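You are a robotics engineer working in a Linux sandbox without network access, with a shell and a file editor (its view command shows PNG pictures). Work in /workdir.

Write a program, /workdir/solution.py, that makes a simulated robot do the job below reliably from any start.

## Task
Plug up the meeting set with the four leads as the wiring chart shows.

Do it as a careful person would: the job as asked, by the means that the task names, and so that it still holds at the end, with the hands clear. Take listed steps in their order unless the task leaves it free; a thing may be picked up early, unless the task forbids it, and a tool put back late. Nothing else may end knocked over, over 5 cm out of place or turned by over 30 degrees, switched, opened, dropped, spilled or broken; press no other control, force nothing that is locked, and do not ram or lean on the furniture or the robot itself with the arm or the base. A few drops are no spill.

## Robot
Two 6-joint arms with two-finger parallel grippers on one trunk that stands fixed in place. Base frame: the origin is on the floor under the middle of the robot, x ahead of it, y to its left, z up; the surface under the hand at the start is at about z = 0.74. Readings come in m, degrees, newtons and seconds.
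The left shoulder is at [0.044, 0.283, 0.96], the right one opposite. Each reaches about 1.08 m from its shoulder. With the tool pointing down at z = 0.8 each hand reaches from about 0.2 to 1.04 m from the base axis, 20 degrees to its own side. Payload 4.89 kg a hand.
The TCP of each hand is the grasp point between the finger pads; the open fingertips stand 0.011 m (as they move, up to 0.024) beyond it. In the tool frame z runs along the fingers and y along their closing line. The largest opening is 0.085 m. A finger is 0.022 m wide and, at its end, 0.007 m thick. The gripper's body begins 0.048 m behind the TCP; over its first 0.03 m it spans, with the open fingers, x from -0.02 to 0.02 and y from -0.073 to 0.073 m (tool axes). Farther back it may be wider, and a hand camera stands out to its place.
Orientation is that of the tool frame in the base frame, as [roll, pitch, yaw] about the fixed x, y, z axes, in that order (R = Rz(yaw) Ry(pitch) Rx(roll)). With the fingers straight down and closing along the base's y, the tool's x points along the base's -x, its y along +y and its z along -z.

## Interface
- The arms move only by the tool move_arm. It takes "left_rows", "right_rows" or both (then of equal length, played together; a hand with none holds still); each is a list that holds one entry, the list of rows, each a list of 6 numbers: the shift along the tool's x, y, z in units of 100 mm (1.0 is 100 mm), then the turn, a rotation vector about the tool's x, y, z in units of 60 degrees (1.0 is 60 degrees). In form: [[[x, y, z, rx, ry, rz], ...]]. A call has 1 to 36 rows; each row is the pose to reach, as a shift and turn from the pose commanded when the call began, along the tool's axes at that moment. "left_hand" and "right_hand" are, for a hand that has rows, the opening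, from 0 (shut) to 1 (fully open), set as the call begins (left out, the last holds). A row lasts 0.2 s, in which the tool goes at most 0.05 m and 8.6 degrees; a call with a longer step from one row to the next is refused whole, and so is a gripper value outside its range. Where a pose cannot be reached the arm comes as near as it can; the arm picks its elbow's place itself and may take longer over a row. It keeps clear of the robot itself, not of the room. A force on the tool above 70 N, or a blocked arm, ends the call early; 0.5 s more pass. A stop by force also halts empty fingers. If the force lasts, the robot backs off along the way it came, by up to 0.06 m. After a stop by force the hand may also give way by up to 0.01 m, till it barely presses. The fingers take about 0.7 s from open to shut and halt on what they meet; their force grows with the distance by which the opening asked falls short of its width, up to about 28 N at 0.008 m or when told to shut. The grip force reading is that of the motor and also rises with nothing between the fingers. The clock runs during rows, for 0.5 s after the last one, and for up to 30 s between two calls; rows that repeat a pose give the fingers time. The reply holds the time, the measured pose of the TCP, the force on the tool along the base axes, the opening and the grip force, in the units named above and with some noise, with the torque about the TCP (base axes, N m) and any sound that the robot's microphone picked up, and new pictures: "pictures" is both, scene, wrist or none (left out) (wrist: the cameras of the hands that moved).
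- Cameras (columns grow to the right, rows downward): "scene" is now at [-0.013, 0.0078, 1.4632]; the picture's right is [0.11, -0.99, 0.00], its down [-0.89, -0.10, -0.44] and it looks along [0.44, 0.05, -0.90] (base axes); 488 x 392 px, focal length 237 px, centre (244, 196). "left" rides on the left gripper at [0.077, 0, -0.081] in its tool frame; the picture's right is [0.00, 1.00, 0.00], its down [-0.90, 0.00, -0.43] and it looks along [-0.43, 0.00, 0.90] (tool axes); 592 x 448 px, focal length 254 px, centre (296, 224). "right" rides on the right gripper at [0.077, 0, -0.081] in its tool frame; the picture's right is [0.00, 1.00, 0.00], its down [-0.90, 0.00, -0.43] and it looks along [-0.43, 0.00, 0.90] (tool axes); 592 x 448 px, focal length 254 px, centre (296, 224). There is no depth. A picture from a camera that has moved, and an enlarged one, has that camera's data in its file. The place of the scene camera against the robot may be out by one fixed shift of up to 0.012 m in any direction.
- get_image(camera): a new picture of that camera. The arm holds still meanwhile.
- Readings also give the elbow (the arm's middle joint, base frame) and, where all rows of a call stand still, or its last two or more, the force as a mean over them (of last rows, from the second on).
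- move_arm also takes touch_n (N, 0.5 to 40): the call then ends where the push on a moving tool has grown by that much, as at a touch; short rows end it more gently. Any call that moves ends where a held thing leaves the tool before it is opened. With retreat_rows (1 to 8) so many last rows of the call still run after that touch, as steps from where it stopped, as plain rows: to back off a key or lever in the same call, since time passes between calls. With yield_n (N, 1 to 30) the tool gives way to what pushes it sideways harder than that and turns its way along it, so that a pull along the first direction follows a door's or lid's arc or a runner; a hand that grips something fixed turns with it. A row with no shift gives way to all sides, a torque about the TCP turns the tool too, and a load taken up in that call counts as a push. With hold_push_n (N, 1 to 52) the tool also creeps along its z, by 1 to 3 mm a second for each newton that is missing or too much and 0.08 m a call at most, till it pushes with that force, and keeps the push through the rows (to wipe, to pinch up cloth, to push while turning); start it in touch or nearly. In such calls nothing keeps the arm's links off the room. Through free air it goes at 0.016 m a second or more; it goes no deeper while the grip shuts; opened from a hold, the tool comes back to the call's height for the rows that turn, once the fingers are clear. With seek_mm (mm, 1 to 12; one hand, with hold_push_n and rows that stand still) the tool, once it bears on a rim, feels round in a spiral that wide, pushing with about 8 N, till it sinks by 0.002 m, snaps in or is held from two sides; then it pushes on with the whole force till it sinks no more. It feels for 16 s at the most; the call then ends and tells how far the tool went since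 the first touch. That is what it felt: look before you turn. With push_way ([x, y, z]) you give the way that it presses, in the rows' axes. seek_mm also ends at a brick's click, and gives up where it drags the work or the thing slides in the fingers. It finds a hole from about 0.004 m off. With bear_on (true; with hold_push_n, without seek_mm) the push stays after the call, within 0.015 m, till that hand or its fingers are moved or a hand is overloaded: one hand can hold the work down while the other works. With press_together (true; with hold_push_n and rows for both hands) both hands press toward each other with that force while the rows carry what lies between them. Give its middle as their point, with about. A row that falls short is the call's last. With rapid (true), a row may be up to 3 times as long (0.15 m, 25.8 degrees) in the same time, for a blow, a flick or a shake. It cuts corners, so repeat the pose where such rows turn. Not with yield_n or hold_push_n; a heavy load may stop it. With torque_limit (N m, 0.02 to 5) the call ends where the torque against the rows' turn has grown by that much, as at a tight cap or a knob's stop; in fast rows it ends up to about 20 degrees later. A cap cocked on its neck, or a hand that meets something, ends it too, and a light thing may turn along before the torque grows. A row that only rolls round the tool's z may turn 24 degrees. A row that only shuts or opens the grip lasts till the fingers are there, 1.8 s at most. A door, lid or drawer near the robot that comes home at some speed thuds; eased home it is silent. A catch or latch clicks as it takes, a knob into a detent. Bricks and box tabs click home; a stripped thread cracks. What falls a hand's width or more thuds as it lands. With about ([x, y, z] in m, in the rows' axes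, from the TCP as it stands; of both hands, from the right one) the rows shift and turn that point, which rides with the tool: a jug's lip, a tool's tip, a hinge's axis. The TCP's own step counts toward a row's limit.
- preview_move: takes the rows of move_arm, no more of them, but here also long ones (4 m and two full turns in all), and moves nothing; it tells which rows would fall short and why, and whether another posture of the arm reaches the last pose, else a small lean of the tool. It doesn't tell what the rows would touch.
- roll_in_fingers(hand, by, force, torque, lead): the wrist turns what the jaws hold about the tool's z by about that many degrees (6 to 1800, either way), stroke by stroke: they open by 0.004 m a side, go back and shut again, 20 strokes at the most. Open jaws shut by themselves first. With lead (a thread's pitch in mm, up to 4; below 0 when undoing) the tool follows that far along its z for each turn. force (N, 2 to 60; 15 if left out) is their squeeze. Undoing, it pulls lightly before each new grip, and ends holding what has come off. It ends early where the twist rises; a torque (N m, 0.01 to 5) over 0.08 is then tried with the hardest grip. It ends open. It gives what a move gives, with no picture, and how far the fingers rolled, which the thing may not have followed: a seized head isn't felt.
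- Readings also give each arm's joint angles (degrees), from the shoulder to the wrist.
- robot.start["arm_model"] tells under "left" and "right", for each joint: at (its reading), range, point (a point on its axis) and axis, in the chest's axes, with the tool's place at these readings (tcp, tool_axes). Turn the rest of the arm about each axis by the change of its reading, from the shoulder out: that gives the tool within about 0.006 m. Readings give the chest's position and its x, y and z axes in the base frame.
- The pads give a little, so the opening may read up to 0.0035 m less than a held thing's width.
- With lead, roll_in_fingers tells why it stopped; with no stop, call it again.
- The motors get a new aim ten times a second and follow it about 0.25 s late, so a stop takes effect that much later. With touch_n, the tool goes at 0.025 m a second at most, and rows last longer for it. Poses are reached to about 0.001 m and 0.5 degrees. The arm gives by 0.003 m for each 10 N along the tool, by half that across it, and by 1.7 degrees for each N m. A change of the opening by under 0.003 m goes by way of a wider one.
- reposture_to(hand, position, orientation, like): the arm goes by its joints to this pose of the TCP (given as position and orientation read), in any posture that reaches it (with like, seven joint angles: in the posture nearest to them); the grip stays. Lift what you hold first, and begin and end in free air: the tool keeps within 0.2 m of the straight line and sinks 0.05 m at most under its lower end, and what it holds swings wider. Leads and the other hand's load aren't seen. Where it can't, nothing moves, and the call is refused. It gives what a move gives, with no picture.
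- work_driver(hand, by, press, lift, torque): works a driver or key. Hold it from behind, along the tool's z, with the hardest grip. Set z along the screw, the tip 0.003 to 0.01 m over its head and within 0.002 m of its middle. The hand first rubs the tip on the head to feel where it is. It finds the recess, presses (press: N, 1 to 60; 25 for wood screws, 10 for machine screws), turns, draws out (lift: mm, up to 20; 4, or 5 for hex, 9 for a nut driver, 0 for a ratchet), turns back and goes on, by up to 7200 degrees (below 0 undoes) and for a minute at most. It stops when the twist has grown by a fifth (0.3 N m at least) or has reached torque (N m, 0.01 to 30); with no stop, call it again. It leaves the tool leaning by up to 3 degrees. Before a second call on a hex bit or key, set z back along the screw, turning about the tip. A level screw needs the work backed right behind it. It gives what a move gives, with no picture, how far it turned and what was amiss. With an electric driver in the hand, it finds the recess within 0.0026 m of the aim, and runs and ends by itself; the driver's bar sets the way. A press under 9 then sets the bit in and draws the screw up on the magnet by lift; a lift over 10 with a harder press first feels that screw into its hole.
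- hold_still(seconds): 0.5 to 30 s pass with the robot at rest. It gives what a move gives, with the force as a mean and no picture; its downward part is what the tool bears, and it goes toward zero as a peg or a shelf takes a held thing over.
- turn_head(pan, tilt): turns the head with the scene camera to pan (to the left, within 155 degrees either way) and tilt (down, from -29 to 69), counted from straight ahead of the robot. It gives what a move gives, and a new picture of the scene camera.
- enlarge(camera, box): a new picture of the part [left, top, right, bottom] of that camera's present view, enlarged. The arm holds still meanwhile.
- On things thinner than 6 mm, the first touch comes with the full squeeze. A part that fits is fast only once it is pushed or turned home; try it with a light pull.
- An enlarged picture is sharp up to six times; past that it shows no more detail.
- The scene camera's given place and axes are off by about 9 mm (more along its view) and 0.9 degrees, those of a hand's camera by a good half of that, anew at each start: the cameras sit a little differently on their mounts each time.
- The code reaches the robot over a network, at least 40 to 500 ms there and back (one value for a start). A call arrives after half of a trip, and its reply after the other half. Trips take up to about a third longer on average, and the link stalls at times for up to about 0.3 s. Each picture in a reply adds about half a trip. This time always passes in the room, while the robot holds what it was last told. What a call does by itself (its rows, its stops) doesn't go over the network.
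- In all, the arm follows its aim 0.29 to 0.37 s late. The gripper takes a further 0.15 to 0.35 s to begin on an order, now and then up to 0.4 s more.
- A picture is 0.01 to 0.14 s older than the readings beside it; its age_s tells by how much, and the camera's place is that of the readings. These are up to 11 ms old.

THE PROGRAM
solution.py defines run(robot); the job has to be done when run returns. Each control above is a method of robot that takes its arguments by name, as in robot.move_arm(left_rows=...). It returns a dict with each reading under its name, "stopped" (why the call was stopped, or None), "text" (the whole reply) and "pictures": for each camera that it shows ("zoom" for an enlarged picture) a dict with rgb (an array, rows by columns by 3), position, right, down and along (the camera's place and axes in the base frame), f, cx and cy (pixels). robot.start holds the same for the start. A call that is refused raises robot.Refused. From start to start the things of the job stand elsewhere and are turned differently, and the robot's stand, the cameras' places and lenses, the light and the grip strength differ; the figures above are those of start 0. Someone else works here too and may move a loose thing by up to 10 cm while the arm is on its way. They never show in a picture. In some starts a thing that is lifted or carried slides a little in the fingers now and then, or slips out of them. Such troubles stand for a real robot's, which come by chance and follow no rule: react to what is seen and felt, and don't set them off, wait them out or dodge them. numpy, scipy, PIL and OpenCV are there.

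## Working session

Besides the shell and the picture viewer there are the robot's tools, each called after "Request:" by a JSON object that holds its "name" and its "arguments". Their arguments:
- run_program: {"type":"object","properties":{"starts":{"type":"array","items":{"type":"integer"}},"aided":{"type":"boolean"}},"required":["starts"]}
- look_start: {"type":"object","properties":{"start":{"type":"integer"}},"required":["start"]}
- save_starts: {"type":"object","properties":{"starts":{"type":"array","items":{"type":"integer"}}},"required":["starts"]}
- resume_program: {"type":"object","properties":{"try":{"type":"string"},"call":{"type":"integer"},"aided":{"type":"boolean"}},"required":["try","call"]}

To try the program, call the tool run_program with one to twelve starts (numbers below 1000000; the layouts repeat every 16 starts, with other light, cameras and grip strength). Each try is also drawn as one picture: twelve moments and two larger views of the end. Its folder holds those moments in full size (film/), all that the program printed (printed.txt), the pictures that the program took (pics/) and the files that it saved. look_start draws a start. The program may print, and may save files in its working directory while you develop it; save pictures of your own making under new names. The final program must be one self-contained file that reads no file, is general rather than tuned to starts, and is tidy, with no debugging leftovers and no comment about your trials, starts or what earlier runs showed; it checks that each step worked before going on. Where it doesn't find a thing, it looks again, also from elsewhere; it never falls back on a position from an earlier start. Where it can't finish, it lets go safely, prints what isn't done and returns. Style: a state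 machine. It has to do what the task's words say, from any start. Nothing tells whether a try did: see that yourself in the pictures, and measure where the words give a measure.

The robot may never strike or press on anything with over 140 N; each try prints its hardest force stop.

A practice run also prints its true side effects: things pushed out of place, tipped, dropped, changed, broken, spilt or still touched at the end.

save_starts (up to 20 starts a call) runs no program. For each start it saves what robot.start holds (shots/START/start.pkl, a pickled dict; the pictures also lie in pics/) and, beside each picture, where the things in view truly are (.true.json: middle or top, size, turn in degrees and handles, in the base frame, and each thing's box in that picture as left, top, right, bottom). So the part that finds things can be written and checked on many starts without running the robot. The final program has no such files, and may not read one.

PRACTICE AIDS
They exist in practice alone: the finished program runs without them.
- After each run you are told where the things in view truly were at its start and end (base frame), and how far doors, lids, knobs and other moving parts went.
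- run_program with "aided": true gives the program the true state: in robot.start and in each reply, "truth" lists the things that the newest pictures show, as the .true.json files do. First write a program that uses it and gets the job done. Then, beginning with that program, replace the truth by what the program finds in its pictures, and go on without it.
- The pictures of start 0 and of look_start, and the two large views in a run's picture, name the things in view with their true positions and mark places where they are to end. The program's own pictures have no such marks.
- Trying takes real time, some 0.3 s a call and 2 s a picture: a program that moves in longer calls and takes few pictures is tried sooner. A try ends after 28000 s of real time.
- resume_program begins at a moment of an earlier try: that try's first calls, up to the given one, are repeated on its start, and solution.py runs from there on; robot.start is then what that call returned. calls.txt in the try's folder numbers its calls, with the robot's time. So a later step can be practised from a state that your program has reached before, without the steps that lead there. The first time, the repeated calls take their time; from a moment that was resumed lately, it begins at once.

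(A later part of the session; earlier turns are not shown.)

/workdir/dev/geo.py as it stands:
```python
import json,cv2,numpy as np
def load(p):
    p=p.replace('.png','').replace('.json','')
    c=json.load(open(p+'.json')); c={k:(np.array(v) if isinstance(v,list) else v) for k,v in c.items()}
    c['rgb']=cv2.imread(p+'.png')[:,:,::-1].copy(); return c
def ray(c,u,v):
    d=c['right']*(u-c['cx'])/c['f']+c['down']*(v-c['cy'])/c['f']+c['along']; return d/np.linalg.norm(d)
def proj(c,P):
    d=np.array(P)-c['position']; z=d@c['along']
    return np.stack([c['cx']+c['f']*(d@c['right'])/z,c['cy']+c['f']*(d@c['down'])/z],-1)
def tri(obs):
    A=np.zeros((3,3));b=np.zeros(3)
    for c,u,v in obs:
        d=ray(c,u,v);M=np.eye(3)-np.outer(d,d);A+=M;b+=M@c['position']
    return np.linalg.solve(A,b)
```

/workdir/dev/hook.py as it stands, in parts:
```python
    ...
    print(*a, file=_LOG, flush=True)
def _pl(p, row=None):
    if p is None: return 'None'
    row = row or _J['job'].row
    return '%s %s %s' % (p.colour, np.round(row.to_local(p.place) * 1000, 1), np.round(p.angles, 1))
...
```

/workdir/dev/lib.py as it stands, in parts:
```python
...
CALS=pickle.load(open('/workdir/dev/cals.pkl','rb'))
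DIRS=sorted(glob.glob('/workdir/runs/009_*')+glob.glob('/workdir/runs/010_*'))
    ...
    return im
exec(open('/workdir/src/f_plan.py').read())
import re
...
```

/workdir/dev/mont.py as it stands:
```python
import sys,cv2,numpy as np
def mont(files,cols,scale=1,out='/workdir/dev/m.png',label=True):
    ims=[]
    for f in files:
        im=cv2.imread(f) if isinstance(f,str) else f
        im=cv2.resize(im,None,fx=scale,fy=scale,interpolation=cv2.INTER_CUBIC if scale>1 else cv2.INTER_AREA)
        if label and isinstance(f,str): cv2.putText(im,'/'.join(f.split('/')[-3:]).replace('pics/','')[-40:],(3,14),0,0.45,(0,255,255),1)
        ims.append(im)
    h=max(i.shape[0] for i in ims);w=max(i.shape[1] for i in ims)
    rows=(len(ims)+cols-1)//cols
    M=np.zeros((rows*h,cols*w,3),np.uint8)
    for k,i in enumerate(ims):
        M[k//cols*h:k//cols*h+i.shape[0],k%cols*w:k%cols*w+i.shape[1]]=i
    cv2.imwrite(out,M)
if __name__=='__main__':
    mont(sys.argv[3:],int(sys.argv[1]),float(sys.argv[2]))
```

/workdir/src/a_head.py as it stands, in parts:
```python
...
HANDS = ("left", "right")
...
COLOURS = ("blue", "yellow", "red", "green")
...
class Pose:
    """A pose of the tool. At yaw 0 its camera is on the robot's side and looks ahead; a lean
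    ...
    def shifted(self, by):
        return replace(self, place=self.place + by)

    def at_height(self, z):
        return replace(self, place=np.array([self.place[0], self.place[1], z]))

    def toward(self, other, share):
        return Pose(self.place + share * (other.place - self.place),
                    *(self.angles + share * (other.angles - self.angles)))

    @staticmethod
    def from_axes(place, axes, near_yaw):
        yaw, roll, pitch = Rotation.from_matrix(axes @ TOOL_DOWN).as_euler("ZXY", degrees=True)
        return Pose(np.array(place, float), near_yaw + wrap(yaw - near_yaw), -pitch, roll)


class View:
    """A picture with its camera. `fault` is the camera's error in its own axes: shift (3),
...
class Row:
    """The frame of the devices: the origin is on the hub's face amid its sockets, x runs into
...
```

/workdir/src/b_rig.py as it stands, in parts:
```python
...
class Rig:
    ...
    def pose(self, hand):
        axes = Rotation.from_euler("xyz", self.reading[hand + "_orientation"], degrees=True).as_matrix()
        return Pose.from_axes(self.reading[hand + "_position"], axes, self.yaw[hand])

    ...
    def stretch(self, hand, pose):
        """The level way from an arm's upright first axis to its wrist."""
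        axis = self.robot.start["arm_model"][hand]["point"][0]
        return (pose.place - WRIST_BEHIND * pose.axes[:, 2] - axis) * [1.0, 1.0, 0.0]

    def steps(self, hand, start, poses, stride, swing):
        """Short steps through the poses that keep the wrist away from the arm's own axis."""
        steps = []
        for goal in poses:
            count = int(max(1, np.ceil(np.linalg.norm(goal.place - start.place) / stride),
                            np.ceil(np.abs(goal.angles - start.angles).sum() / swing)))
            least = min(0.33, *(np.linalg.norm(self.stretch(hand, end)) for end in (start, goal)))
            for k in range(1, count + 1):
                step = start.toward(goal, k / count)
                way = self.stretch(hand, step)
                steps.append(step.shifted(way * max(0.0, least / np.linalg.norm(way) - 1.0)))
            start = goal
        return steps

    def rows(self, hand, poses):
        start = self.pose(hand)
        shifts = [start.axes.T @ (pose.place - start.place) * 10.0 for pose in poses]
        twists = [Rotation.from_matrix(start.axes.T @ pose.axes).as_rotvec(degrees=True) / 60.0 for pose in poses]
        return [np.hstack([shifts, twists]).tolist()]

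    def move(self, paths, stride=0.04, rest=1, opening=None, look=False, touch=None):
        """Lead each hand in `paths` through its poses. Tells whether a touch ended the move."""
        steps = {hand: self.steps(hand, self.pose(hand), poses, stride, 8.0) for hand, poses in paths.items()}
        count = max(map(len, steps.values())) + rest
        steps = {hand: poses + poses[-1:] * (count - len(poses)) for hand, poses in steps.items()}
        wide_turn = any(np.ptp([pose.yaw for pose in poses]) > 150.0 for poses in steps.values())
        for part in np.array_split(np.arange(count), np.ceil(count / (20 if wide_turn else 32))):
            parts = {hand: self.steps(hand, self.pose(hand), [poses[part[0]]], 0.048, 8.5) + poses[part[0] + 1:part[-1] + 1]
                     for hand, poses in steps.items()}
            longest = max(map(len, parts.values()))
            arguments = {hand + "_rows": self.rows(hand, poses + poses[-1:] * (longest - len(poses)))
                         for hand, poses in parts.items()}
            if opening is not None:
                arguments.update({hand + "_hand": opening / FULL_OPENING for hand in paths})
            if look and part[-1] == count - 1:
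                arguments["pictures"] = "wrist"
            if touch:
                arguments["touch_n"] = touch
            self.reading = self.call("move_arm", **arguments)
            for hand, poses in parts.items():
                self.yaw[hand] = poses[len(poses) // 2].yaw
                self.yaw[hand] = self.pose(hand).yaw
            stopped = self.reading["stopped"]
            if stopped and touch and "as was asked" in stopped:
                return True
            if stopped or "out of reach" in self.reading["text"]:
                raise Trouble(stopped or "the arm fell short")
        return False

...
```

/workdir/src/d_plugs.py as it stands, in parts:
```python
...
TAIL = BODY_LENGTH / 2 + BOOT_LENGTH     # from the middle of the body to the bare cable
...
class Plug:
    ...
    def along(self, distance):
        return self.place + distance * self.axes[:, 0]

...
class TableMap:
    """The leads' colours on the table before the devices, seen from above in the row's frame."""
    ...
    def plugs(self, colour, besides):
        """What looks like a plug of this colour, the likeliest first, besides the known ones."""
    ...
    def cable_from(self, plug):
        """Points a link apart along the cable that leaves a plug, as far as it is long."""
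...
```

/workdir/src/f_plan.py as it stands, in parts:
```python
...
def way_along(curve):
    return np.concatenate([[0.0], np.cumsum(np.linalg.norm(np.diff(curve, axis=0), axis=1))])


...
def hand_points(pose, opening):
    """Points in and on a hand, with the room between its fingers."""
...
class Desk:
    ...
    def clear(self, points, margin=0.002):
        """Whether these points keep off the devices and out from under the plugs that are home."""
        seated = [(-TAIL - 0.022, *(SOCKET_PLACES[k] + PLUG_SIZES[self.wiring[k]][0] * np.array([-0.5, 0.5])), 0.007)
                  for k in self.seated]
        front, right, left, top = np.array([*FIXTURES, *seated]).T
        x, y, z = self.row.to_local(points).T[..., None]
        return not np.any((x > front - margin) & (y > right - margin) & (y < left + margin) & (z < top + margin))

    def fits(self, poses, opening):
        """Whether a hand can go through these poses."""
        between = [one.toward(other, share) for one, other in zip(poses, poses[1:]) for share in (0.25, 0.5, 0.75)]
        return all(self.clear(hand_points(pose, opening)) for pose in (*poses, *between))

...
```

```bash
        else: cv2.arrowedLine(im, P(pl.end.plug.place), P(pl.goal.place), (255, 0, 255), 2, tipLength=0.1)
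    cv2.putText(im, '%d %s %s' % (job.rig.robot.n, pl.work.name if pl else '-', pl.hand[0] if pl else ''), (4, im.shape[0] - 10), 0, 1.0, (0, 255, 255), 2)
    cv2.imwrite('map%04d.jpg' % job.rig.robot.n, im, [cv2.IMWRITE_JPEG_QUALITY, 88])
class _Spy:
    def __init__(self, robot):
        self.r = robot; self.n = 0; self.t = 0; self.truth = robot.start.get('truth')
    def __getattr__(self, name):
        f = getattr(self.r, name)
        if not callable(f) or name == 'Refused': return f
        def g(**k):
            rep = f(**k); self.n += 1; self.t = rep.get('t', self.t)
            if name == 'move_arm':
                s = '    #%d t%.1f' % (self.n, self.t)
                for h in HANDS:
                    if h + '_rows' in k:
                        P = np.array(rep[h + '_position']); row = _J['job'].rows.get(h) or _J['job'].row
                        s += ' %s n%d %s %s F%s w%.1f g%.0f' % (h[0], len(k[h + '_rows'][0]), np.round((row.to_local(P) if row else P) * 1000, 1), rep[h + '_orientation'], np.round(rep.get(h + '_mean force', rep[h + '_ft_force']), 1), rep[h + '_gripper_width'] * 1000, rep[h + '_finger_force'])
                s += ' ' + ' '.join('%s=%.2f' % (a, b) for a, b in k.items() if not a.endswith('_rows') and a != 'pictures')
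                for l in rep['text'].splitlines():
                    if l.startswith('heard') or 'reach' in l or 'seek' in l or 'felt' in l: s += ' | ' + l[:200]
                if rep['stopped']: s += ' | ' + ('touch' if 'as was asked' in rep['stopped'] else 'STOP ' + rep['stopped'][:130])
                log(s)
            elif name == 'preview_move':
                log('    #%d preview %s' % (self.n, rep['text'][:160].replace('\n', ' ') if 'fall short' in rep['text'] else 'ok'))
            else:
                log('    #%d %s %s' % (self.n, name, k.get('camera', '')), *[l for l in rep['text'].splitlines() if l.startswith('heard')])
            if rep.get('truth') and name == 'enlarge' and _J['job'].plan:
                j = _J['job']
                for x in rep['truth']:
                    if x['name'] == j.plan.end.colour + ' plug':
                        log('      truth', np.round(j.row.to_local(x['centre']) * 1000), 'yaw', wrap(x['yaw'] + 90), 'tilt', x['tilt'], x['foot_top_z'])
            return rep
        return g
def _wrap(name):
    f = getattr(Job, name)
    def g(self):
        _J['state'] = name
        t = _time.process_time(); log('%s (t=%.0f)' % (name.upper(), self.rig.robot.t))
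        if name == 'choose':
            log('  seated', sorted(self.desk.seated))
            for e in self.desk.ends: log('  end', e.socket, _pl(e.plug))
            log('  costs', ' '.join('%s%d:%.1f' % (p.work.name[:3].lower(), p.end.socket, c) for c, p in self.desk.plans()[:12]))
            d = self.desk; _pk.dump(([(v.picture, self.rig.fault[c]) for v, c in zip(d.map.views, HANDS if self.looked_closely else ('scene', 'scene'))], (d.row.origin, d.row.yaw), d.wiring, d.seated, d.setbacks, dict(d.moves)), open('desk%04d.pkl' % self.rig.robot.n, 'wb'))
        try: r = f(self)
        except Trouble as e:
            log('  !! ', name, e)
            if name == 'choose': _map_image(self)
            raise
        if name == 'choose':
            p = self.plan
            if p: log('  plan #%d' % self.rig.robot.n, p.work.name, p.end.socket, _pl(p.end.plug), p.hand, p.lean, 'yaw %.0f' % p.grip.yaw)
            _map_image(self)
        if name == 'push' and r is State.RELEASE:
            pl = self.held_plug(); h = plug_at(self.socket_row, self.plan.end.socket, pl.colour)
            log('  HOME', self.plan.end.socket, pl.colour, 'misses', self.plan.misses, np.round((pl.along(0.02) - h.along(0.02)) * 1000, 1))
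        if name == 'push' and r is State.ALIGN: log('  MISS', self.plan.end.socket)
        if name == 'calibrate':
            for h in self.rows: log('  ', h, self.rows[h], self.rig.fault[h])
        if name == 'finish': log('  END', self.desk and sorted(self.desk.seated), 'rounds', self.rounds, 'troubles', self.troubles, 'calls', self.rig.robot.n, 't %.0f' % self.rig.robot.t)
        if _time.process_time() - t > 4: log('  cpu %.1f' % (_time.process_time() - t))
        return r
    setattr(Job, name, g)
for _s in State: _wrap(_s.name.lower())
def run(robot):
    job = _J['job'] = Job(_Spy(robot))
    try: job.run()
    except Exception: log(_tb.format_exc()); raise
EOF
cat > dev/brief.sh <<'EOF'
#!/bin/bash
for d in "$@"; do echo "== $d"; grep -E '^  plan|!!|MISS|  END|Traceback|Error|STOP|pop|thud' $d/log.txt | cut -c1-130 | uniq | head -70; done
EOF
cat > dev/maps.py <<'EOF'
import sys,glob
sys.path.insert(0,'/workdir/dev')
from mont import mont
import cv2
d=sys.argv[1]; lo=int(sys.argv[2]) if len(sys.argv)>2 else 0; hi=int(sys.argv[3]) if len(sys.argv)>3 else 9999
fs=[f for f in sorted(glob.glob(d+'/map*.jpg')) if lo<=int(f[-8:-4])<=hi]
mont([cv2.imread(f) for f in fs[:21]],3,0.62)
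EOF
./build.sh hook
```

```text
1481 solution.py
```

Request:
{"name": "run_program", "arguments": {"starts": [0,3,4,9], "aided": true}}

```text
start 0: the program ran to its end; ended at 166 s after 91 calls; force stops 0; side effects: none; picture: runs/014_start0/film.png
truly, at the start (base frame, m): blue lead middle [0.317, 0.065, 0.743]; blue plug middle [0.415, 0.101, 0.746], turned -85.0 degrees; blue plug middle [0.423, 0.011, 0.746], turned -85.0 degrees; yellow lead middle [0.237, 0.23, 0.743]; yellow plug middle [0.335, 0.28, 0.745], turned -87.0 degrees; yellow plug middle [0.34, 0.19, 0.745], turned -87.0 degrees; red lead middle [0.275, -0.165, 0.743]; red plug middle [0.385, -0.177, 0.745], turned -120.0 degrees; red plug middle [0.34, -0.255, 0.745], turned -120.0 degrees; green lead middle [0.236, -0.083, 0.745]; green plug middle [0.302, 0.006, 0.746], turned -60.0 degrees; green plug middle [0.347, -0.072, 0.746], turned -61.0 degrees; wiring chart middle [0.683, 0.0, 0.873], turned -103.0 degrees; grey travel mouse middle [0.51, -0.395, 0.751], turned -82.0 degrees
truly, at the end (base frame, m): blue lead middle [0.317, 0.065, 0.743]; blue plug middle [0.415, 0.101, 0.746], turned -85.0 degrees; blue plug middle [0.423, 0.011, 0.746], turned -85.0 degrees; yellow lead middle [0.237, 0.23, 0.743]; yellow plug middle [0.335, 0.28, 0.745], turned -87.0 degrees; yellow plug middle [0.34, 0.19, 0.745], turned -87.0 degrees; red lead middle [0.275, -0.165, 0.743]; red plug middle [0.385, -0.177, 0.745], turned -120.0 degrees; red plug middle [0.34, -0.255, 0.745], turned -120.0 degrees; green lead middle [0.236, -0.083, 0.745]; green plug middle [0.302, 0.006, 0.746], turned -60.0 degrees; green plug middle [0.347, -0.072, 0.746], turned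 -61.0 degrees; blue mailer right front ear middle [0.253, -0.721, 0.741], turned to -0.0 degrees (shut 90.0, open 0.0); blue mailer right outer wall middle [0.343, -0.73, 0.741], turned to -0.0 degrees (shut 90.0, open 0.0); blue mailer front wall middle [0.252, -0.6, 0.741], turned to 0.0 degrees (shut 90.0, open 0.0); blue mailer right wall top middle [0.343, -0.765, 0.741], turned to 0.0 degrees (shut 90.0, open 0.0)
truly, parts that move: blue mailer front wall turns from 90 (shut) to 0 (open) degrees: 0 at the start, 0 to 0 on the way, 0 at the end; blue mailer right back ear turns from 90 (shut) to 0 (open) degrees: 0 at the start, 0 to 0 on the way, 0 at the end; blue mailer back wall turns from 90 (shut) to 0 (open) degrees: -0 at the start, -0 to -0 on the way, -0 at the end; blue mailer right front ear turns from 90 (shut) to 0 (open) degrees: -0 at the start, -0 to -0 on the way, -0 at the end; blue mailer right outer wall turns from 90 (shut) to 0 (open) degrees: -0 at the start, -0 to -0 on the way, -0 at the end; blue mailer left outer wall turns from 90 (shut) to 0 (open) degrees: -0 at the start, -0 to -0 on the way, -0 at the end; blue mailer right lid wing turns from 90 (shut) to 0 (open) degrees: 0 at the start, 0 to 0 on the way, 0 at the end; blue mailer right inner wall turns from 90 (shut) to 0 (open) degrees: 0 at the start, 0 to 0 on the way, 0 at the end
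s refused: row 5 steps farther than a row can; nothing moved
calibrate: move_arm was refused: row 6 steps farther than a row can; nothing moved
calibrate: move_arm was refused: row 6 steps farther than a row can; nothing moved
calibrate: move_arm was refused: row 5 steps farther than a row can; nothing moved
calibrate: move_arm was refused: row 6 steps farther than a row can; nothing moved
calibrate: move_arm was refused: row 6 steps farther than a row can; nothing moved
calibrate: move_arm was refused: row 5 steps farther than a row can; nothing moved
calibrate: move_arm was refused: row 6 steps farther than a row can; nothing moved
calibrate: move_arm was refused: row 6 steps farther than a row can; nothing moved
calibrate: move_arm was refused: row 5 steps farther than a row can; nothing moved
calibrate: move_arm was refused: row 6 steps farther than a row can; nothing moved
calibrate: move_arm was refused: row 6 steps farther than a row can; nothing moved
calibrate: move_arm was refused: row 5 steps farther than a row can; nothing moved
calibrate: move_arm was refused: row 6 steps farther than a row can; nothing moved
calibrate: move_arm was refused: row 6 steps farther than a row can; nothing moved
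calibrate: move_arm was refused: row 5 steps farther than a row can; nothing moved
calibrate: move_arm was refused: row 6 steps farther than a row can; nothing moved
calibrate: move_arm was refused: row 6 steps farther than a row can; nothing moved
calibrate: move_arm was refused: row 5 steps farther than a row can; nothing moved
calibrate: move_arm was refused: row 6 steps farther than a row can; nothing moved
calibrate: move_arm was refused: row 6 steps farther than a row can; nothing moved
calibrate: move_arm was refused: row 5 steps farther than a row can; nothing moved
calibrate: move_arm was refused: row 6 steps farther than a row can; nothing moved
calibrate: move_arm was refused: row 6 steps farther than a row can; nothing moved
calibrate: move_arm was refused: row 5 steps farther than a row can; nothing moved
calibrate: move_arm was refused: row 6 steps farther than a row can; nothing moved
calibrate: move_arm was refused: row 6 steps farther than a row can; nothing moved
calibrate: move_arm was refused: row 5 steps farther than a row can; nothing moved
calibrate: move_arm was refused: row 6 steps farther than a row can; nothing moved
Not done: no plug is home in network box, speaker, hub port 1, hub port 2, hub port 3, hub port 4, camera, screen.

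start 3: the program ran to its end; ended at 897 s after 676 calls; force stops 0; side effects: none; picture: runs/014_start3/film.png
truly, at the start (base frame, m): blue lead middle [0.462, 0.025, 0.743]; blue plug middle [0.554, 0.089, 0.746], turned -79.0 degrees; blue plug middle [0.572, 0.001, 0.746], turned -79.0 degrees; yellow lead middle [0.45, 0.201, 0.743]; yellow plug middle [0.555, 0.235, 0.745], turned -96.0 degrees; yellow plug middle [0.546, 0.145, 0.745], turned -96.0 degrees; red lead middle [0.454, -0.262, 0.743]; red plug middle [0.564, -0.253, 0.745], turned -109.0 degrees; red plug middle [0.535, -0.338, 0.745], turned -109.0 degrees; green lead middle [0.46, -0.119, 0.743]; green plug middle [0.561, -0.074, 0.746], turned -90.0 degrees; green plug middle [0.562, -0.164, 0.746], turned -90.0 degrees; grey travel mouse middle [0.71, -0.445, 0.751], turned -82.0 degrees; blue mailer left inner wall middle [0.543, -0.451, 0.741], turned to 0.0 degrees (shut 90.0, open 0.0); blue mailer left wall top middle [0.543, -0.485, 0.741], turned to 0.0 degrees (shut 90.0, open 0.0); blue mailer left back ear middle [0.632, -0.529, 0.741], turned to 0.0 degrees (shut 90.0, open 0.0)
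truly, at the end (base frame, m): blue lead middle [0.546, 0.151, 0.755]; blue plug middle [0.637, 0.25, 0.772], turned -90.0 degrees; blue plug middle [0.636, 0.047, 0.771], turned -91.0 degrees; yellow lead middle [0.622, 0.135, 0.782]; yellow plug middle [0.645, 0.308, 0.755], turned -166.0 degrees; yellow plug middle [0.634, -0.001, 0.772], turned 89.0 degrees; red lead middle [0.544, -0.14, 0.76]; red plug middle [0.635, -0.049, 0.772], turned -90.0 degrees; red plug middle [0.634, -0.18, 0.772], turned -90.0 degrees; green lead middle [0.545, -0.185, 0.759]; green plug middle [0.634, -0.097, 0.772], turned -90.0 degrees; green plug middle [0.634, -0.293, 0.772], turned -91.0 degrees; blue mailer front wall middle [0.452, -0.65, 0.741], turned to 0.0 degrees (shut 90.0, open 0.0); blue mailer right front ear middle [0.453, -0.771, 0.741], turned to -0.0 degrees (shut 90.0, open 0.0); blue mailer left front ear middle [0.453, -0.529, 0.741], turned to -0.0 degrees (shut 90.0, open 0.0); blue mailer middle [0.543, -0.65, 0.741], turned -90.0 degrees
truly, parts that move: blue mailer left inner wall turns from 90 (shut) to 0 (open) degrees: 0 at the start, 0 to 0 on the way, 0 at the end; blue mailer left wall top turns from 90 (shut) to 0 (open) degrees: 0 at the start, 0 to 0 on the way, 0 at the end; blue mailer left back ear turns from 90 (shut) to 0 (open) degrees: 0 at the start, 0 to 0 on the way, 0 at the end; blue mailer front wall turns from 90 (shut) to 0 (open) degrees: 0 at the start, 0 to 0 on the way, 0 at the end; blue mailer left front ear turns from 90 (shut) to 0 (open) degrees: -0 at the start, -0 to -0 on the way, -0 at the end; blue mailer right outer wall turns from 90 (shut) to 0 (open) degrees: -0 at the start, -0 to -0 on the way, -0 at the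 end; blue mailer left outer wall turns from 90 (shut) to 0 (open) degrees: -0 at the start, -0 to -0 on the way, -0 at the end; blue mailer right front ear turns from 90 (shut) to 0 (open) degrees: -0 at the start, -0 to -0 on the way, -0 at the end
survey: move_arm was refused: row 12 steps farther than a row can; nothing moved
inspect: another lead is in the fingers' way
inspect: another lead is in the fingers' way
inspect: another lead is in the fingers' way
inspect: move_arm was refused: row 5 steps farther than a row can; nothing moved
look_closely: move_arm was refused: row 12 steps farther than a row can; nothing moved
inspect: another lead is in the fingers' way
inspect: move_arm was refused: row 5 steps farther than a row can; nothing moved
look_closely: move_arm was refused: row 11 steps farther than a row can; nothing moved
inspect: move_arm was refused: row 5 steps farther than a row can; nothing moved
choose: no loose end can be taken
choose: no loose end can be taken
choose: no loose end can be taken
choose: no loose end can be taken
choose: no loose end can be taken
choose: no loose end can be taken
choose: no loose end can be taken
choose: no loose end can be taken
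choose: no loose end can be taken
choose: no loose end can be taken
choose: no loose end can be taken
choose: no loose end can be taken
choose: no loose end can be taken
choose: no loose end can be taken
choose: no loose end can be taken
choose: no loose end can be taken
choose: no loose end can be taken
choose: no loose end can be taken
choose: no loose end can be taken
choose: no loose end can be taken
Not done: no plug is home in speaker.

start 4: the program ran to its end; ended at 388 s after 171 calls; force stops 0; side effects: none; picture: runs/014_start4/film.png
truly, at the start (base frame, m): blue lead middle [0.415, 0.112, 0.743]; blue plug middle [0.524, 0.145, 0.746], turned -97.0 degrees; blue plug middle [0.51, 0.056, 0.746], turned -94.0 degrees; yellow lead middle [0.358, 0.124, 0.744]; yellow plug middle [0.442, 0.193, 0.745], turned -78.0 degrees; yellow plug middle [0.47, 0.105, 0.746], turned -75.0 degrees; red lead middle [0.364, -0.091, 0.743]; red plug middle [0.467, -0.048, 0.745], turned -92.0 degrees; red plug middle [0.464, -0.138, 0.745], turned -91.0 degrees; green lead middle [0.348, -0.034, 0.744]; green plug middle [0.454, -0.002, 0.746], turned -97.0 degrees; green plug middle [0.442, -0.092, 0.746], turned -97.0 degrees; wiring chart middle [0.786, 0.067, 0.873], turned -85.0 degrees; grey travel mouse middle [0.61, -0.395, 0.751], turned -82.0 degrees; blue mailer left inner wall middle [0.443, -0.401, 0.741], turned to 0.0 degrees (shut 90.0, open 0.0); blue mailer left wall top middle [0.443, -0.435, 0.741], turned to 0.0 degrees (shut 90.0, open 0.0)
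truly, at the end (base frame, m): blue lead middle [0.415, 0.112, 0.743]; blue plug middle [0.524, 0.145, 0.746], turned -97.0 degrees; blue plug middle [0.51, 0.056, 0.746], turned -94.0 degrees; yellow lead middle [0.358, 0.124, 0.744]; yellow plug middle [0.442, 0.193, 0.745], turned -78.0 degrees; yellow plug middle [0.47, 0.105, 0.746], turned -75.0 degrees; red lead middle [0.364, -0.091, 0.743]; red plug middle [0.467, -0.048, 0.745], turned -92.0 degrees; red plug middle [0.464, -0.138, 0.745], turned -91.0 degrees; green lead middle [0.348, -0.034, 0.744]; green plug middle [0.454, -0.002, 0.746], turned -97.0 degrees; green plug middle [0.442, -0.092, 0.746], turned -97.0 degrees; blue mailer right front ear middle [0.353, -0.721, 0.741], turned to -0.0 degrees (shut 90.0, open 0.0); blue mailer front wall middle [0.352, -0.6, 0.741], turned to 0.0 degrees (shut 90.0, open 0.0); blue mailer right outer wall middle [0.443, -0.73, 0.741], turned to -0.0 degrees (shut 90.0, open 0.0); blue mailer right wall top middle [0.443, -0.765, 0.741], turned to 0.0 degrees (shut 90.0, open 0.0)
truly, parts that move: blue mailer left inner wall turns from 90 (shut) to 0 (open) degrees: 0 at the start, 0 to 0 on the way, 0 at the end; blue mailer left wall top turns from 90 (shut) to 0 (open) degrees: 0 at the start, 0 to 0 on the way, 0 at the end; blue mailer front wall turns from 90 (shut) to 0 (open) degrees: 0 at the start, 0 to 0 on the way, 0 at the end; blue mailer right outer wall turns from 90 (shut) to 0 (open) degrees: -0 at the start, -0 to -0 on the way, -0 at the end; blue mailer right inner wall turns from 90 (shut) to 0 (open) degrees: 0 at the start, 0 to 0 on the way, 0 at the end; blue mailer left front ear turns from 90 (shut) to 0 (open) degrees: -0 at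 the start, -0 to -0 on the way, -0 at the end; blue mailer back wall turns from 90 (shut) to 0 (open) degrees: -0 at the start, -0 to -0 on the way, -0 at the end; blue mailer left outer wall turns from 90 (shut) to 0 (open) degrees: -0 at the start, -0 to -0 on the way, -0 at the end
s refused: row 7 steps farther than a row can; nothing moved
calibrate: move_arm was refused: row 6 steps farther than a row can; nothing moved
calibrate: move_arm was refused: row 6 steps farther than a row can; nothing moved
calibrate: move_arm was refused: row 7 steps farther than a row can; nothing moved
calibrate: move_arm was refused: row 6 steps farther than a row can; nothing moved
calibrate: move_arm was refused: row 6 steps farther than a row can; nothing moved
calibrate: move_arm was refused: row 6 steps farther than a row can; nothing moved
calibrate: move_arm was refused: row 6 steps farther than a row can; nothing moved
calibrate: move_arm was refused: row 6 steps farther than a row can; nothing moved
calibrate: move_arm was refused: row 7 steps farther than a row can; nothing moved
calibrate: move_arm was refused: row 6 steps farther than a row can; nothing moved
calibrate: move_arm was refused: row 6 steps farther than a row can; nothing moved
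calibrate: move_arm was refused: row 6 steps farther than a row can; nothing moved
calibrate: move_arm was refused: row 6 steps farther than a row can; nothing moved
calibrate: move_arm was refused: row 6 steps farther than a row can; nothing moved
calibrate: move_arm was refused: row 7 steps farther than a row can; nothing moved
calibrate: move_arm was refused: row 6 steps farther than a row can; nothing moved
calibrate: move_arm was refused: row 6 steps farther than a row can; nothing moved
calibrate: move_arm was refused: row 6 steps farther than a row can; nothing moved
calibrate: move_arm was refused: row 6 steps farther than a row can; nothing moved
calibrate: move_arm was refused: row 6 steps farther than a row can; nothing moved
calibrate: move_arm was refused: row 7 steps farther than a row can; nothing moved
calibrate: move_arm was refused: row 6 steps farther than a row can; nothing moved
calibrate: move_arm was refused: row 6 steps farther than a row can; nothing moved
calibrate: move_arm was refused: row 6 steps farther than a row can; nothing moved
calibrate: move_arm was refused: row 6 steps farther than a row can; nothing moved
calibrate: move_arm was refused: row 6 steps farther than a row can; nothing moved
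calibrate: move_arm was refused: row 7 steps farther than a row can; nothing moved
calibrate: move_arm was refused: row 6 steps farther than a row can; nothing moved
Not done: no plug is home in network box, speaker, hub port 1, hub port 2, hub port 3, hub port 4, camera, screen.

start 9: the program ran to its end; ended at 167 s after 91 calls; force stops 0; side effects: none; picture: runs/014_start9/film.png
truly, at the start (base frame, m): blue lead middle [0.333, -0.098, 0.744]; blue plug middle [0.443, -0.075, 0.747], turned -101.0 degrees; blue plug middle [0.424, -0.163, 0.746], turned -102.0 degrees; yellow lead middle [0.383, 0.191, 0.743]; yellow plug middle [0.492, 0.168, 0.745], turned -125.0 degrees; yellow plug middle [0.439, 0.095, 0.745], turned -125.0 degrees; red lead middle [0.387, -0.347, 0.743]; red plug middle [0.481, -0.288, 0.745], turned -82.0 degrees; red plug middle [0.494, -0.378, 0.745], turned -82.0 degrees; green lead middle [0.408, -0.069, 0.743]; green plug middle [0.493, 0.002, 0.746], turned -74.0 degrees; green plug middle [0.518, -0.084, 0.746], turned -74.0 degrees; wiring chart middle [0.799, 0.002, 0.873], turned -81.0 degrees; grey travel mouse middle [0.61, -0.495, 0.751], turned -82.0 degrees; blue mailer left lid wing middle [0.623, -0.589, 0.741], turned to 0.0 degrees (shut 90.0, open 0.0); blue mailer left back ear middle [0.532, -0.579, 0.741], turned to 0.0 degrees (shut 90.0, open 0.0)
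truly, at the end (base frame, m): blue lead middle [0.333, -0.098, 0.744]; blue plug middle [0.443, -0.075, 0.747], turned -101.0 degrees; blue plug middle [0.424, -0.163, 0.746], turned -102.0 degrees; yellow lead middle [0.383, 0.191, 0.743]; yellow plug middle [0.492, 0.168, 0.745], turned -125.0 degrees; yellow plug middle [0.439, 0.095, 0.745], turned -125.0 degrees; red lead middle [0.387, -0.347, 0.743]; red plug middle [0.481, -0.288, 0.745], turned -82.0 degrees; red plug middle [0.494, -0.378, 0.745], turned -82.0 degrees; green lead middle [0.408, -0.069, 0.743]; green plug middle [0.493, 0.002, 0.746], turned -74.0 degrees; green plug middle [0.518, -0.084, 0.746], turned -74.0 degrees; blue mailer front wall middle [0.353, -0.7, 0.741], turned to 0.0 degrees (shut 90.0, open 0.0); blue mailer left front ear middle [0.354, -0.579, 0.741], turned to -0.0 degrees (shut 90.0, open 0.0); blue mailer right front ear middle [0.354, -0.821, 0.741], turned to -0.0 degrees (shut 90.0, open 0.0); blue mailer middle [0.443, -0.7, 0.741], turned -90.0 degrees
truly, parts that move: blue mailer left lid wing turns from 90 (shut) to 0 (open) degrees: 0 at the start, 0 to 0 on the way, 0 at the end; blue mailer left back ear turns from 90 (shut) to 0 (open) degrees: 0 at the start, 0 to 0 on the way, 0 at the end; blue mailer left front ear turns from 90 (shut) to 0 (open) degrees: -0 at the start, -0 to -0 on the way, -0 at the end; blue mailer left outer wall turns from 90 (shut) to 0 (open) degrees: -0 at the start, -0 to -0 on the way, -0 at the end; blue mailer left wall top turns from 90 (shut) to 0 (open) degrees: 0 at the start, 0 to 0 on the way, 0 at the end; blue mailer left inner wall turns from 90 (shut) to 0 (open) degrees: 0 at the start, 0 to 0 on the way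, 0 at the end; blue mailer right front ear turns from 90 (shut) to 0 (open) degrees: -0 at the start, -0 to -0 on the way, -0 at the end; blue mailer front wall turns from 90 (shut) to 0 (open) degrees: 0 at the start, 0 to 0 on the way, 0 at the end
s refused: row 6 steps farther than a row can; nothing moved
calibrate: move_arm was refused: row 7 steps farther than a row can; nothing moved
calibrate: move_arm was refused: row 7 steps farther than a row can; nothing moved
calibrate: move_arm was refused: row 6 steps farther than a row can; nothing moved
calibrate: move_arm was refused: row 7 steps farther than a row can; nothing moved
calibrate: move_arm was refused: row 7 steps farther than a row can; nothing moved
calibrate: move_arm was refused: row 6 steps farther than a row can; nothing moved
calibrate: move_arm was refused: row 7 steps farther than a row can; nothing moved
calibrate: move_arm was refused: row 7 steps farther than a row can; nothing moved
calibrate: move_arm was refused: row 6 steps farther than a row can; nothing moved
calibrate: move_arm was refused: row 7 steps farther than a row can; nothing moved
calibrate: move_arm was refused: row 7 steps farther than a row can; nothing moved
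calibrate: move_arm was refused: row 6 steps farther than a row can; nothing moved
calibrate: move_arm was refused: row 7 steps farther than a row can; nothing moved
calibrate: move_arm was refused: row 7 steps farther than a row can; nothing moved
calibrate: move_arm was refused: row 6 steps farther than a row can; nothing moved
calibrate: move_arm was refused: row 7 steps farther than a row can; nothing moved
calibrate: move_arm was refused: row 7 steps farther than a row can; nothing moved
calibrate: move_arm was refused: row 6 steps farther than a row can; nothing moved
calibrate: move_arm was refused: row 7 steps farther than a row can; nothing moved
calibrate: move_arm was refused: row 7 steps farther than a row can; nothing moved
calibrate: move_arm was refused: row 6 steps farther than a row can; nothing moved
calibrate: move_arm was refused: row 7 steps farther than a row can; nothing moved
calibrate: move_arm was refused: row 7 steps farther than a row can; nothing moved
calibrate: move_arm was refused: row 6 steps farther than a row can; nothing moved
calibrate: move_arm was refused: row 7 steps farther than a row can; nothing moved
calibrate: move_arm was refused: row 7 steps farther than a row can; nothing moved
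calibrate: move_arm was refused: row 6 steps farther than a row can; nothing moved
calibrate: move_arm was refused: row 7 steps farther than a row can; nothing moved
Not done: no plug is home in network box, speaker, hub port 1, hub port 2, hub port 3, hub port 4, camera, screen.
```

```bash
cd /workdir && python3 - <<'EOF'
s=open('src/b_rig.py').read()
a=s.index("    def steps(");b=s.index("    def rows(")
s=s[:a]+'''    def steps(self, hand, start, poses, stride, swing):
        """Short steps through the poses that keep the wrist away from the arm's own axis."""
        steps = [start]
        for goal in poses:
            start = steps[-1]
            least = min(0.33, *(np.linalg.norm(self.stretch(hand, end)) for end in (start, goal)))
            for step in start.steps_to(goal, 0.95 * stride, swing):
                way = self.stretch(hand, step)
                steps += steps[-1].steps_to(step.shifted(way * max(0.0, least / np.linalg.norm(way) - 1.0)), stride, swing + 0.1)
        return steps[1:]

'''+s[b:]
s=s.replace("self.steps(hand, self.pose(hand), [poses[part[0]]], 0.048, 8.5) +","self.pose(hand).steps_to(poses[part[0]], 0.048, 8.5) +")
open('src/b_rig.py','w').write(s)
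s=open('src/a_head.py').read()
a=s.index("    def toward(");b=s.index("    @staticmethod\n    def from_axes")
s=s[:a]+'''    def steps_to(self, other, stride, swing):
        """Even steps, no longer than these, that end at another pose."""
        shift, twist = other.place - self.place, other.angles - self.angles
        count = int(np.ceil(max(1.0, np.linalg.norm(shift) / stride, np.abs(twist).sum() / swing)))
        return [Pose(self.place + shift * k / count, *(self.angles + twist * k / count)) for k in range(1, count + 1)]

'''+s[b:]
open('src/a_head.py','w').write(s)
s=open('src/f_plan.py').read()
s=s.replace('''        between = [one.toward(other, share) for one, other in zip(poses, poses[1:]) for share in (0.25, 0.5, 0.75)]
        return all(self.clear(hand_points(pose, opening)) for pose in (*poses, *between))''','''        steps = [step for one, other in zip(poses, poses[1:]) for step in one.steps_to(other, 0.02, 15.0)]
        return all(self.clear(hand_points(pose, opening)) for pose in (poses[0], *steps))''')
open('src/f_plan.py','w').write(s)
s=open('dev/hook.py').read()
s=s.replace("def _pl(","_print0 = print\ndef print(*a, **k):\n    if k or a[0].startswith(('All', 'Not')): _print0(*a, **k)\ndef _pl(",1)
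open('dev/hook.py','w').write(s)
EOF
./build.sh hook; dev/brief.sh runs/014_start3 | head -50; grep -E "HOME|socket" runs/014_start3/log.txt | cut -c1-120; python3 dev/maps.py runs/014_start3
```

```text
1483 solution.py
== runs/014_start3
  plan #23 SEAT 5 green [-84. -47. -26.] [0. 0. 0.] right 15.0 yaw 0
  plan #41 SEAT 7 green [ -63. -155.  -26.] [-15.   0.   0.] right 15.0 yaw -15
  plan #60 SEAT 2 blue [-74.   29.  -25.5] [15.  0.  0.] left 15.0 yaw 15
  plan #79 SEAT 3 yellow [-101.   169.   -26.5] [-7.5  0.   0. ] left 15.0 yaw -8
  plan #98 SEAT 4 red [ -80.  -222.   -26.5] [-15.   0.   0.] right 15.0 yaw -15
  plan #117 SEAT 6 red [ -96.  -305.   -26.5] [-67.5   0.    0. ] right 15.0 yaw -68
  plan #136 SET_ASIDE 0 blue [-63.  141.  -25.5] [7.5 0.  0. ] left 15.0 yaw 8
  !!  survey move_arm was refused: row 12 steps farther than a row can; nothing moved
  plan #166 SEAT 1 yellow [-117.   213.   -26.5] [52.5  0.   0. ] left 15.0 yaw 53
  !!  inspect another lead is in the fingers' way
  plan #184 SEAT 0 blue [-137.   215.   -25.5] [60.  0.  0.] left 15.0 yaw 60
  !!  inspect another lead is in the fingers' way
  plan #202 SEAT 1 yellow [-117.   213.   -26.5] [52.5  0.   0. ] right 15.0 yaw 52
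  !!  inspect another lead is in the fingers' way
  plan #221 SEAT 0 blue [-137.   215.   -25.5] [60.  0.  0.] right 15.0 yaw 60
  !!  inspect move_arm was refused: row 5 steps farther than a row can; nothing moved
  plan #236 FREE 1 yellow [-116.   214.   -26.5] [52.5  0.   0. ] left 0.0 yaw 99
    #240 t389.1 l n26 [-242.4   71.    11.6] [180.0, -0.2, -99.6] F[-0.3  0.7  0.5] w3.7 g20  | heard: pop
  !!  look_closely move_arm was refused: row 12 steps farther than a row can; nothing moved
  plan #248 SEAT 1 yellow [-65.   47.  -26.5] [15.  0.  0.] left 15.0 yaw 15
  plan #279 SEAT 3 yellow [-140.   209.   -26.5] [45.  0.  0.] left 15.0 yaw 45
  !!  inspect another lead is in the fingers' way
  plan #297 SEAT 3 yellow [-140.   210.   -26.5] [45.  0.  0.] right 15.0 yaw 45
  !!  inspect move_arm was refused: row 5 steps farther than a row can; nothing moved
  plan #312 FREE 3 yellow [-140.   209.   -26.5] [45.  0.  0.] left 0.0 yaw -55
    #317 t501.1 l n16 [-256.2  128.5   12. ] [-180.0, 0.2, -132.2] F[ 1.  -0.1 -0.2] w3.3 g20  | heard: pop
  !!  look_closely move_arm was refused: row 11 steps farther than a row can; nothing moved
  plan #325 SEAT 3 yellow [-102.   160.   -26.5] [-7.5  0.   0. ] left 15.0 yaw -8
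  plan #355 SEAT 1 yellow [-188.    51.   -26.5] [-75.   0.   0.] left 15.0 yaw -75
  !!  inspect move_arm was refused: row 5 steps farther than a row can; nothing moved
  plan #370 SEAT 0 blue [-164.   151.   -25.5] [60.  0.  0.] left 15.0 yaw 60
  !!  choose no loose end can be taken
  END [0, 2, 3, 4, 5, 6, 7] rounds 19 troubles 30 calls 666 t 897
      socket (array([-0. ,  0.2, -0.1]), array([15.1,  5.5]))
  HOME 5 green misses 0 [ 1.4  0.1 -0.5]
      socket (array([ 0. , -1. , -0.5]), array([15. ,  5.7]))
  HOME 7 green misses 0 [ 1.3 -0.4 -0.7]
      socket (array([ 0. , -0. , -0.2]), array([13.1,  9.1]))
  HOME 2 blue misses 0 [ 1.4 -0.5 -0.9]
      socket (array([-0. , -0.2,  0.2]), array([13.3,  5.7]))
  HOME 3 yellow misses 0 [ 1.7  0.1 -0.8]
      socket (array([-0. ,  0.1, -0.3]), array([13.3,  5.7]))
  HOME 4 red misses 0 [ 1.1  0.3 -0.4]
      socket (array([ 0. , -0.1, -0.6]), array([13.3,  5.7]))
  HOME 6 red misses 0 [ 0.6  0.1 -0.5]
      socket (array([ 0. , -0. ,  0.1]), array([13.3,  5.5]))
  HOME 1 yellow misses 0 [ 2.1  0.  -1.3]
      socket (array([-0. , -0. ,  0.3]), array([13.3,  5.7]))
  HOME 3 yellow misses 0 [ 1.7 -0.4 -1.1]
      socket (array([-0. ,  0.2,  0.2]), array([12.8,  8.9]))
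  HOME 0 blue misses 0 [ 0.7 -0.  -0.6]
```

View /workdir/dev/m.png

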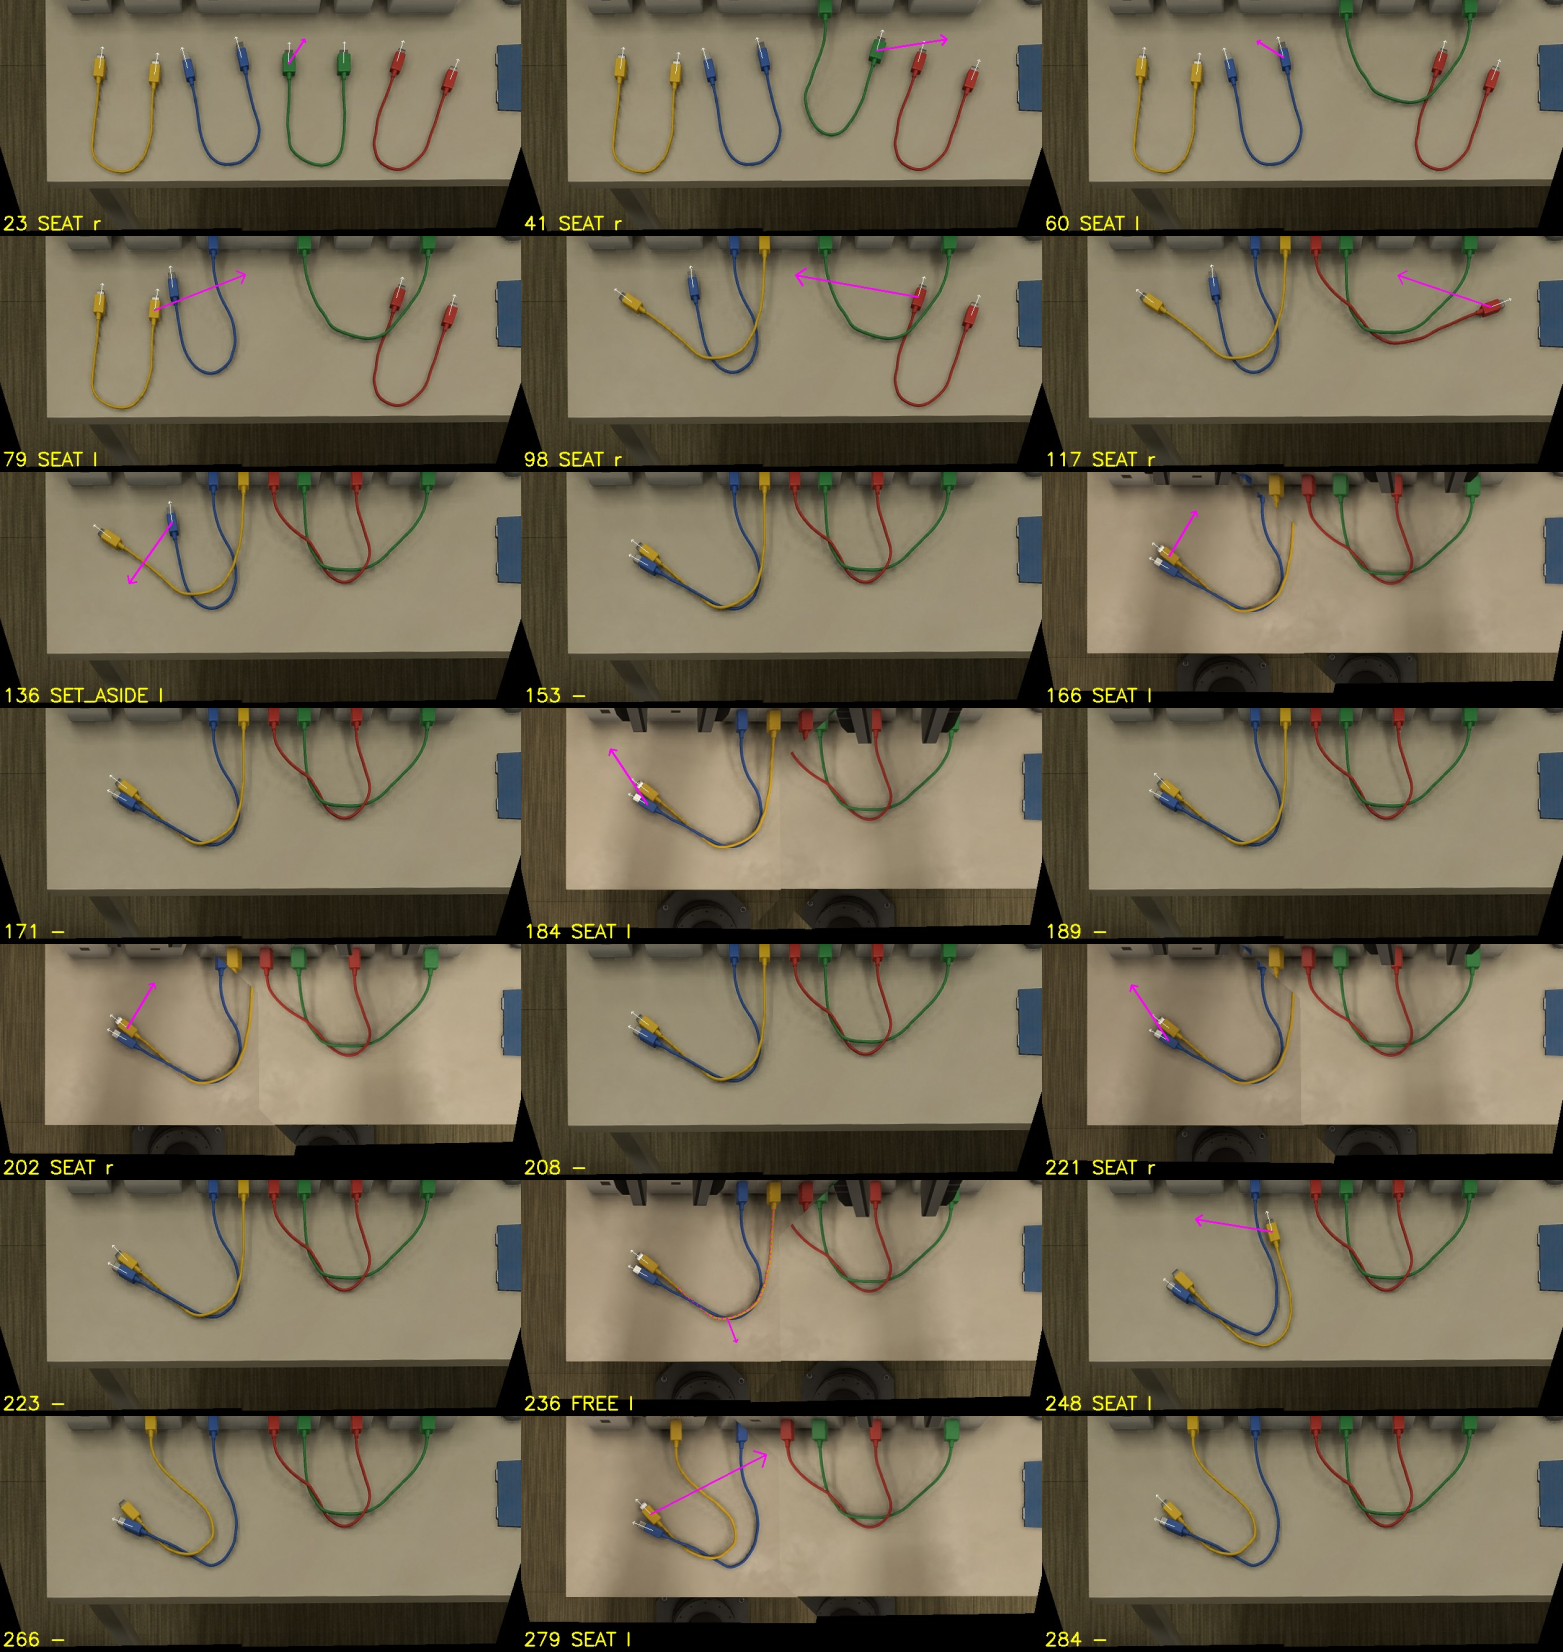

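```bash
cd /workdir && python3 - <<'EOF'
import sys,glob; sys.path.insert(0,'dev')
from mont import mont
import cv2
fs=sorted(glob.glob('runs/014_start3/map*.jpg'))
fs=[f for f in fs if 310<int(f[-8:-4])<410]
mont([cv2.imread(f) for f in fs[:9]],3,0.62)
EOF
sed -n '/plan #370/,/^SURVEY/p' runs/014_start3/log.txt | cut -c1-170
cd dev && python3 - <<'EOF'
from lib import *
for d in DIRS[:8]:
    vs=[View(load(sorted(glob.glob(d+'/pics/*%s.png'%h))[-1]),CALS[d,h][0]) for h in HANDS]
    row=Row(*CALS[d,'left'][1:]); tm=TableMap(vs,row); s=''
    for c in COLOURS:
        ps=tm.plugs(c,[])
        if len(ps)<2: continue
        t=time.time(); cab=tm.cable_from(ps[0]); s+=' %s %.0f'%(c,1000*(way_along(cab)[-1]+np.linalg.norm((cab[-1]-ps[1].along(-TAIL))[:2])))
    print(s,time.time()-t)
EOF
```

```text
  plan #370 SEAT 0 blue [-164.   151.   -25.5] [60.  0.  0.] left 15.0 yaw 60
INSPECT (t=570)
    #371 t574.1 l n16 [-171.1  142.1  157.6] [179.8, 0.0, -120.3] F[ 0.2 -1.5  0.1] w25.4 g0 left_hand=0.29
    #372 enlarge left
      truth [-162.  154.  -24.] yaw 63.0 tilt 83 [0.738, 0.758]
      truth [-14.  72.  -1.] yaw 0.0 tilt 92 [0.764, 0.779]
      fit blue [-164.2  153.7  -25.2] [63.   3.7 -0.2] share 0.91  change [-1.7  0.4  0.5] [-0.3  3.7  3. ]
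    #373 preview ok
    #374 t576.6 l n5 [-165.5  148.7   41.5] [-179.6, 11.4, -116.9] F[ 0.6 -0.2 -0.1] w25.4 g0 
    #375 enlarge left
      truth [-162.  154.  -24.] yaw 63.0 tilt 83 [0.738, 0.758]
      truth [-14.  72.  -1.] yaw 0.0 tilt 92 [0.764, 0.779]
      fit blue [-163.8  153.6  -24.8] [63.   6.6 -0.3] share 0.99  change [ 0.  -0.5  0.5] [-0.1  2.9  0. ]
    #376 t579.3 l n4 [-165.5  148.7   41.6] [-179.6, 11.3, -116.9] F[-0.  -0.2  0.1] w20.6 g0 left_hand=0.25
GRASP (t=579)
    #377 t580.3 l n1 [-165.4  148.7   15.7] [179.9, 8.7, -117.0] F[-0.8  0.1 -0.5] w20.1 g0 
    #378 t582.0 l n2 [-165.8  149.8   -2.1] [-179.9, 8.2, -116.9] F[ 0.7 -1.   0.8] w20.8 g0 touch_n=7.00
    #379 t583.9 l n4 [-165.8  149.9   -3. ] [-179.9, 8.2, -116.9] F[0.3 0.  0.4] w15.3 g20 left_hand=0.00
CARRY (t=584)
    #380 t588.3 l n18 [-55.8 274.3  20. ] [179.8, 14.7, -179.9] F[ 0.6 -0.5 -0.3] w15.3 g20 
ALIGN (t=588)
    #381 enlarge left
      truth [-50. 275.  -1.] yaw 1.0 tilt 91 [0.764, 0.778]
      truth [-14.  72.  -1.] yaw 0.0 tilt 92 [0.764, 0.779]
      fit blue [-52.2 274.9  -1. ] [ 0.9 -0.7 -0.1] share 0.99  change [-2.5  0.4  0.2] [-0.3 -0.8  0.7]
      socket (array([-0. ,  0.2,  0.2]), array([12.8,  8.9]))
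PUSH (t=588)
    #382 t590.0 l n3 [-38.8 275.4  20.9] [179.8, 14.1, 179.0] F[-0.3 -0.8 -1.2] w15.3 g20 
    #383 t592.8 l n10 [-18.2 274.8  20.6] [179.8, 13.4, 179.2] F[-0.4 -0.7  0.3] w15.3 g20 touch_n=20.00 | heard: snap | touch
  HOME 0 blue misses 0 [ 0.7 -0.  -0.6]
RELEASE (t=593)
    #384 t594.7 l n4 [-18.2 274.8  20.5] [179.9, 13.4, 179.2] F[-0.2 -0.6 -0.1] w24.0 g0 left_hand=0.29
    #385 t596.0 l n3 [-21.2 275.   50. ] [179.8, 13.4, 179.2] F[ 0.6 -0.4 -0.8] w24.0 g0 
SURVEY (t=596)
 blue 336 yellow 324 red 328 green 329 0.2664330005645752
 blue 332 yellow 326 red 329 green 327 0.18082809448242188
 blue 332 yellow 328 red 326 green 328 0.19335222244262695
 blue 333 yellow 325 red 328 green 326 0.18659210205078125
 blue 335 yellow 328 red 328 green 329 0.1826026439666748
 blue 334 yellow 325 red 326 green 332 0.1859445571899414
 blue 327 yellow 322 red 329 green 334 0.18138623237609863
 blue 334 yellow 324 red 329 green 328 0.3038947582244873
```

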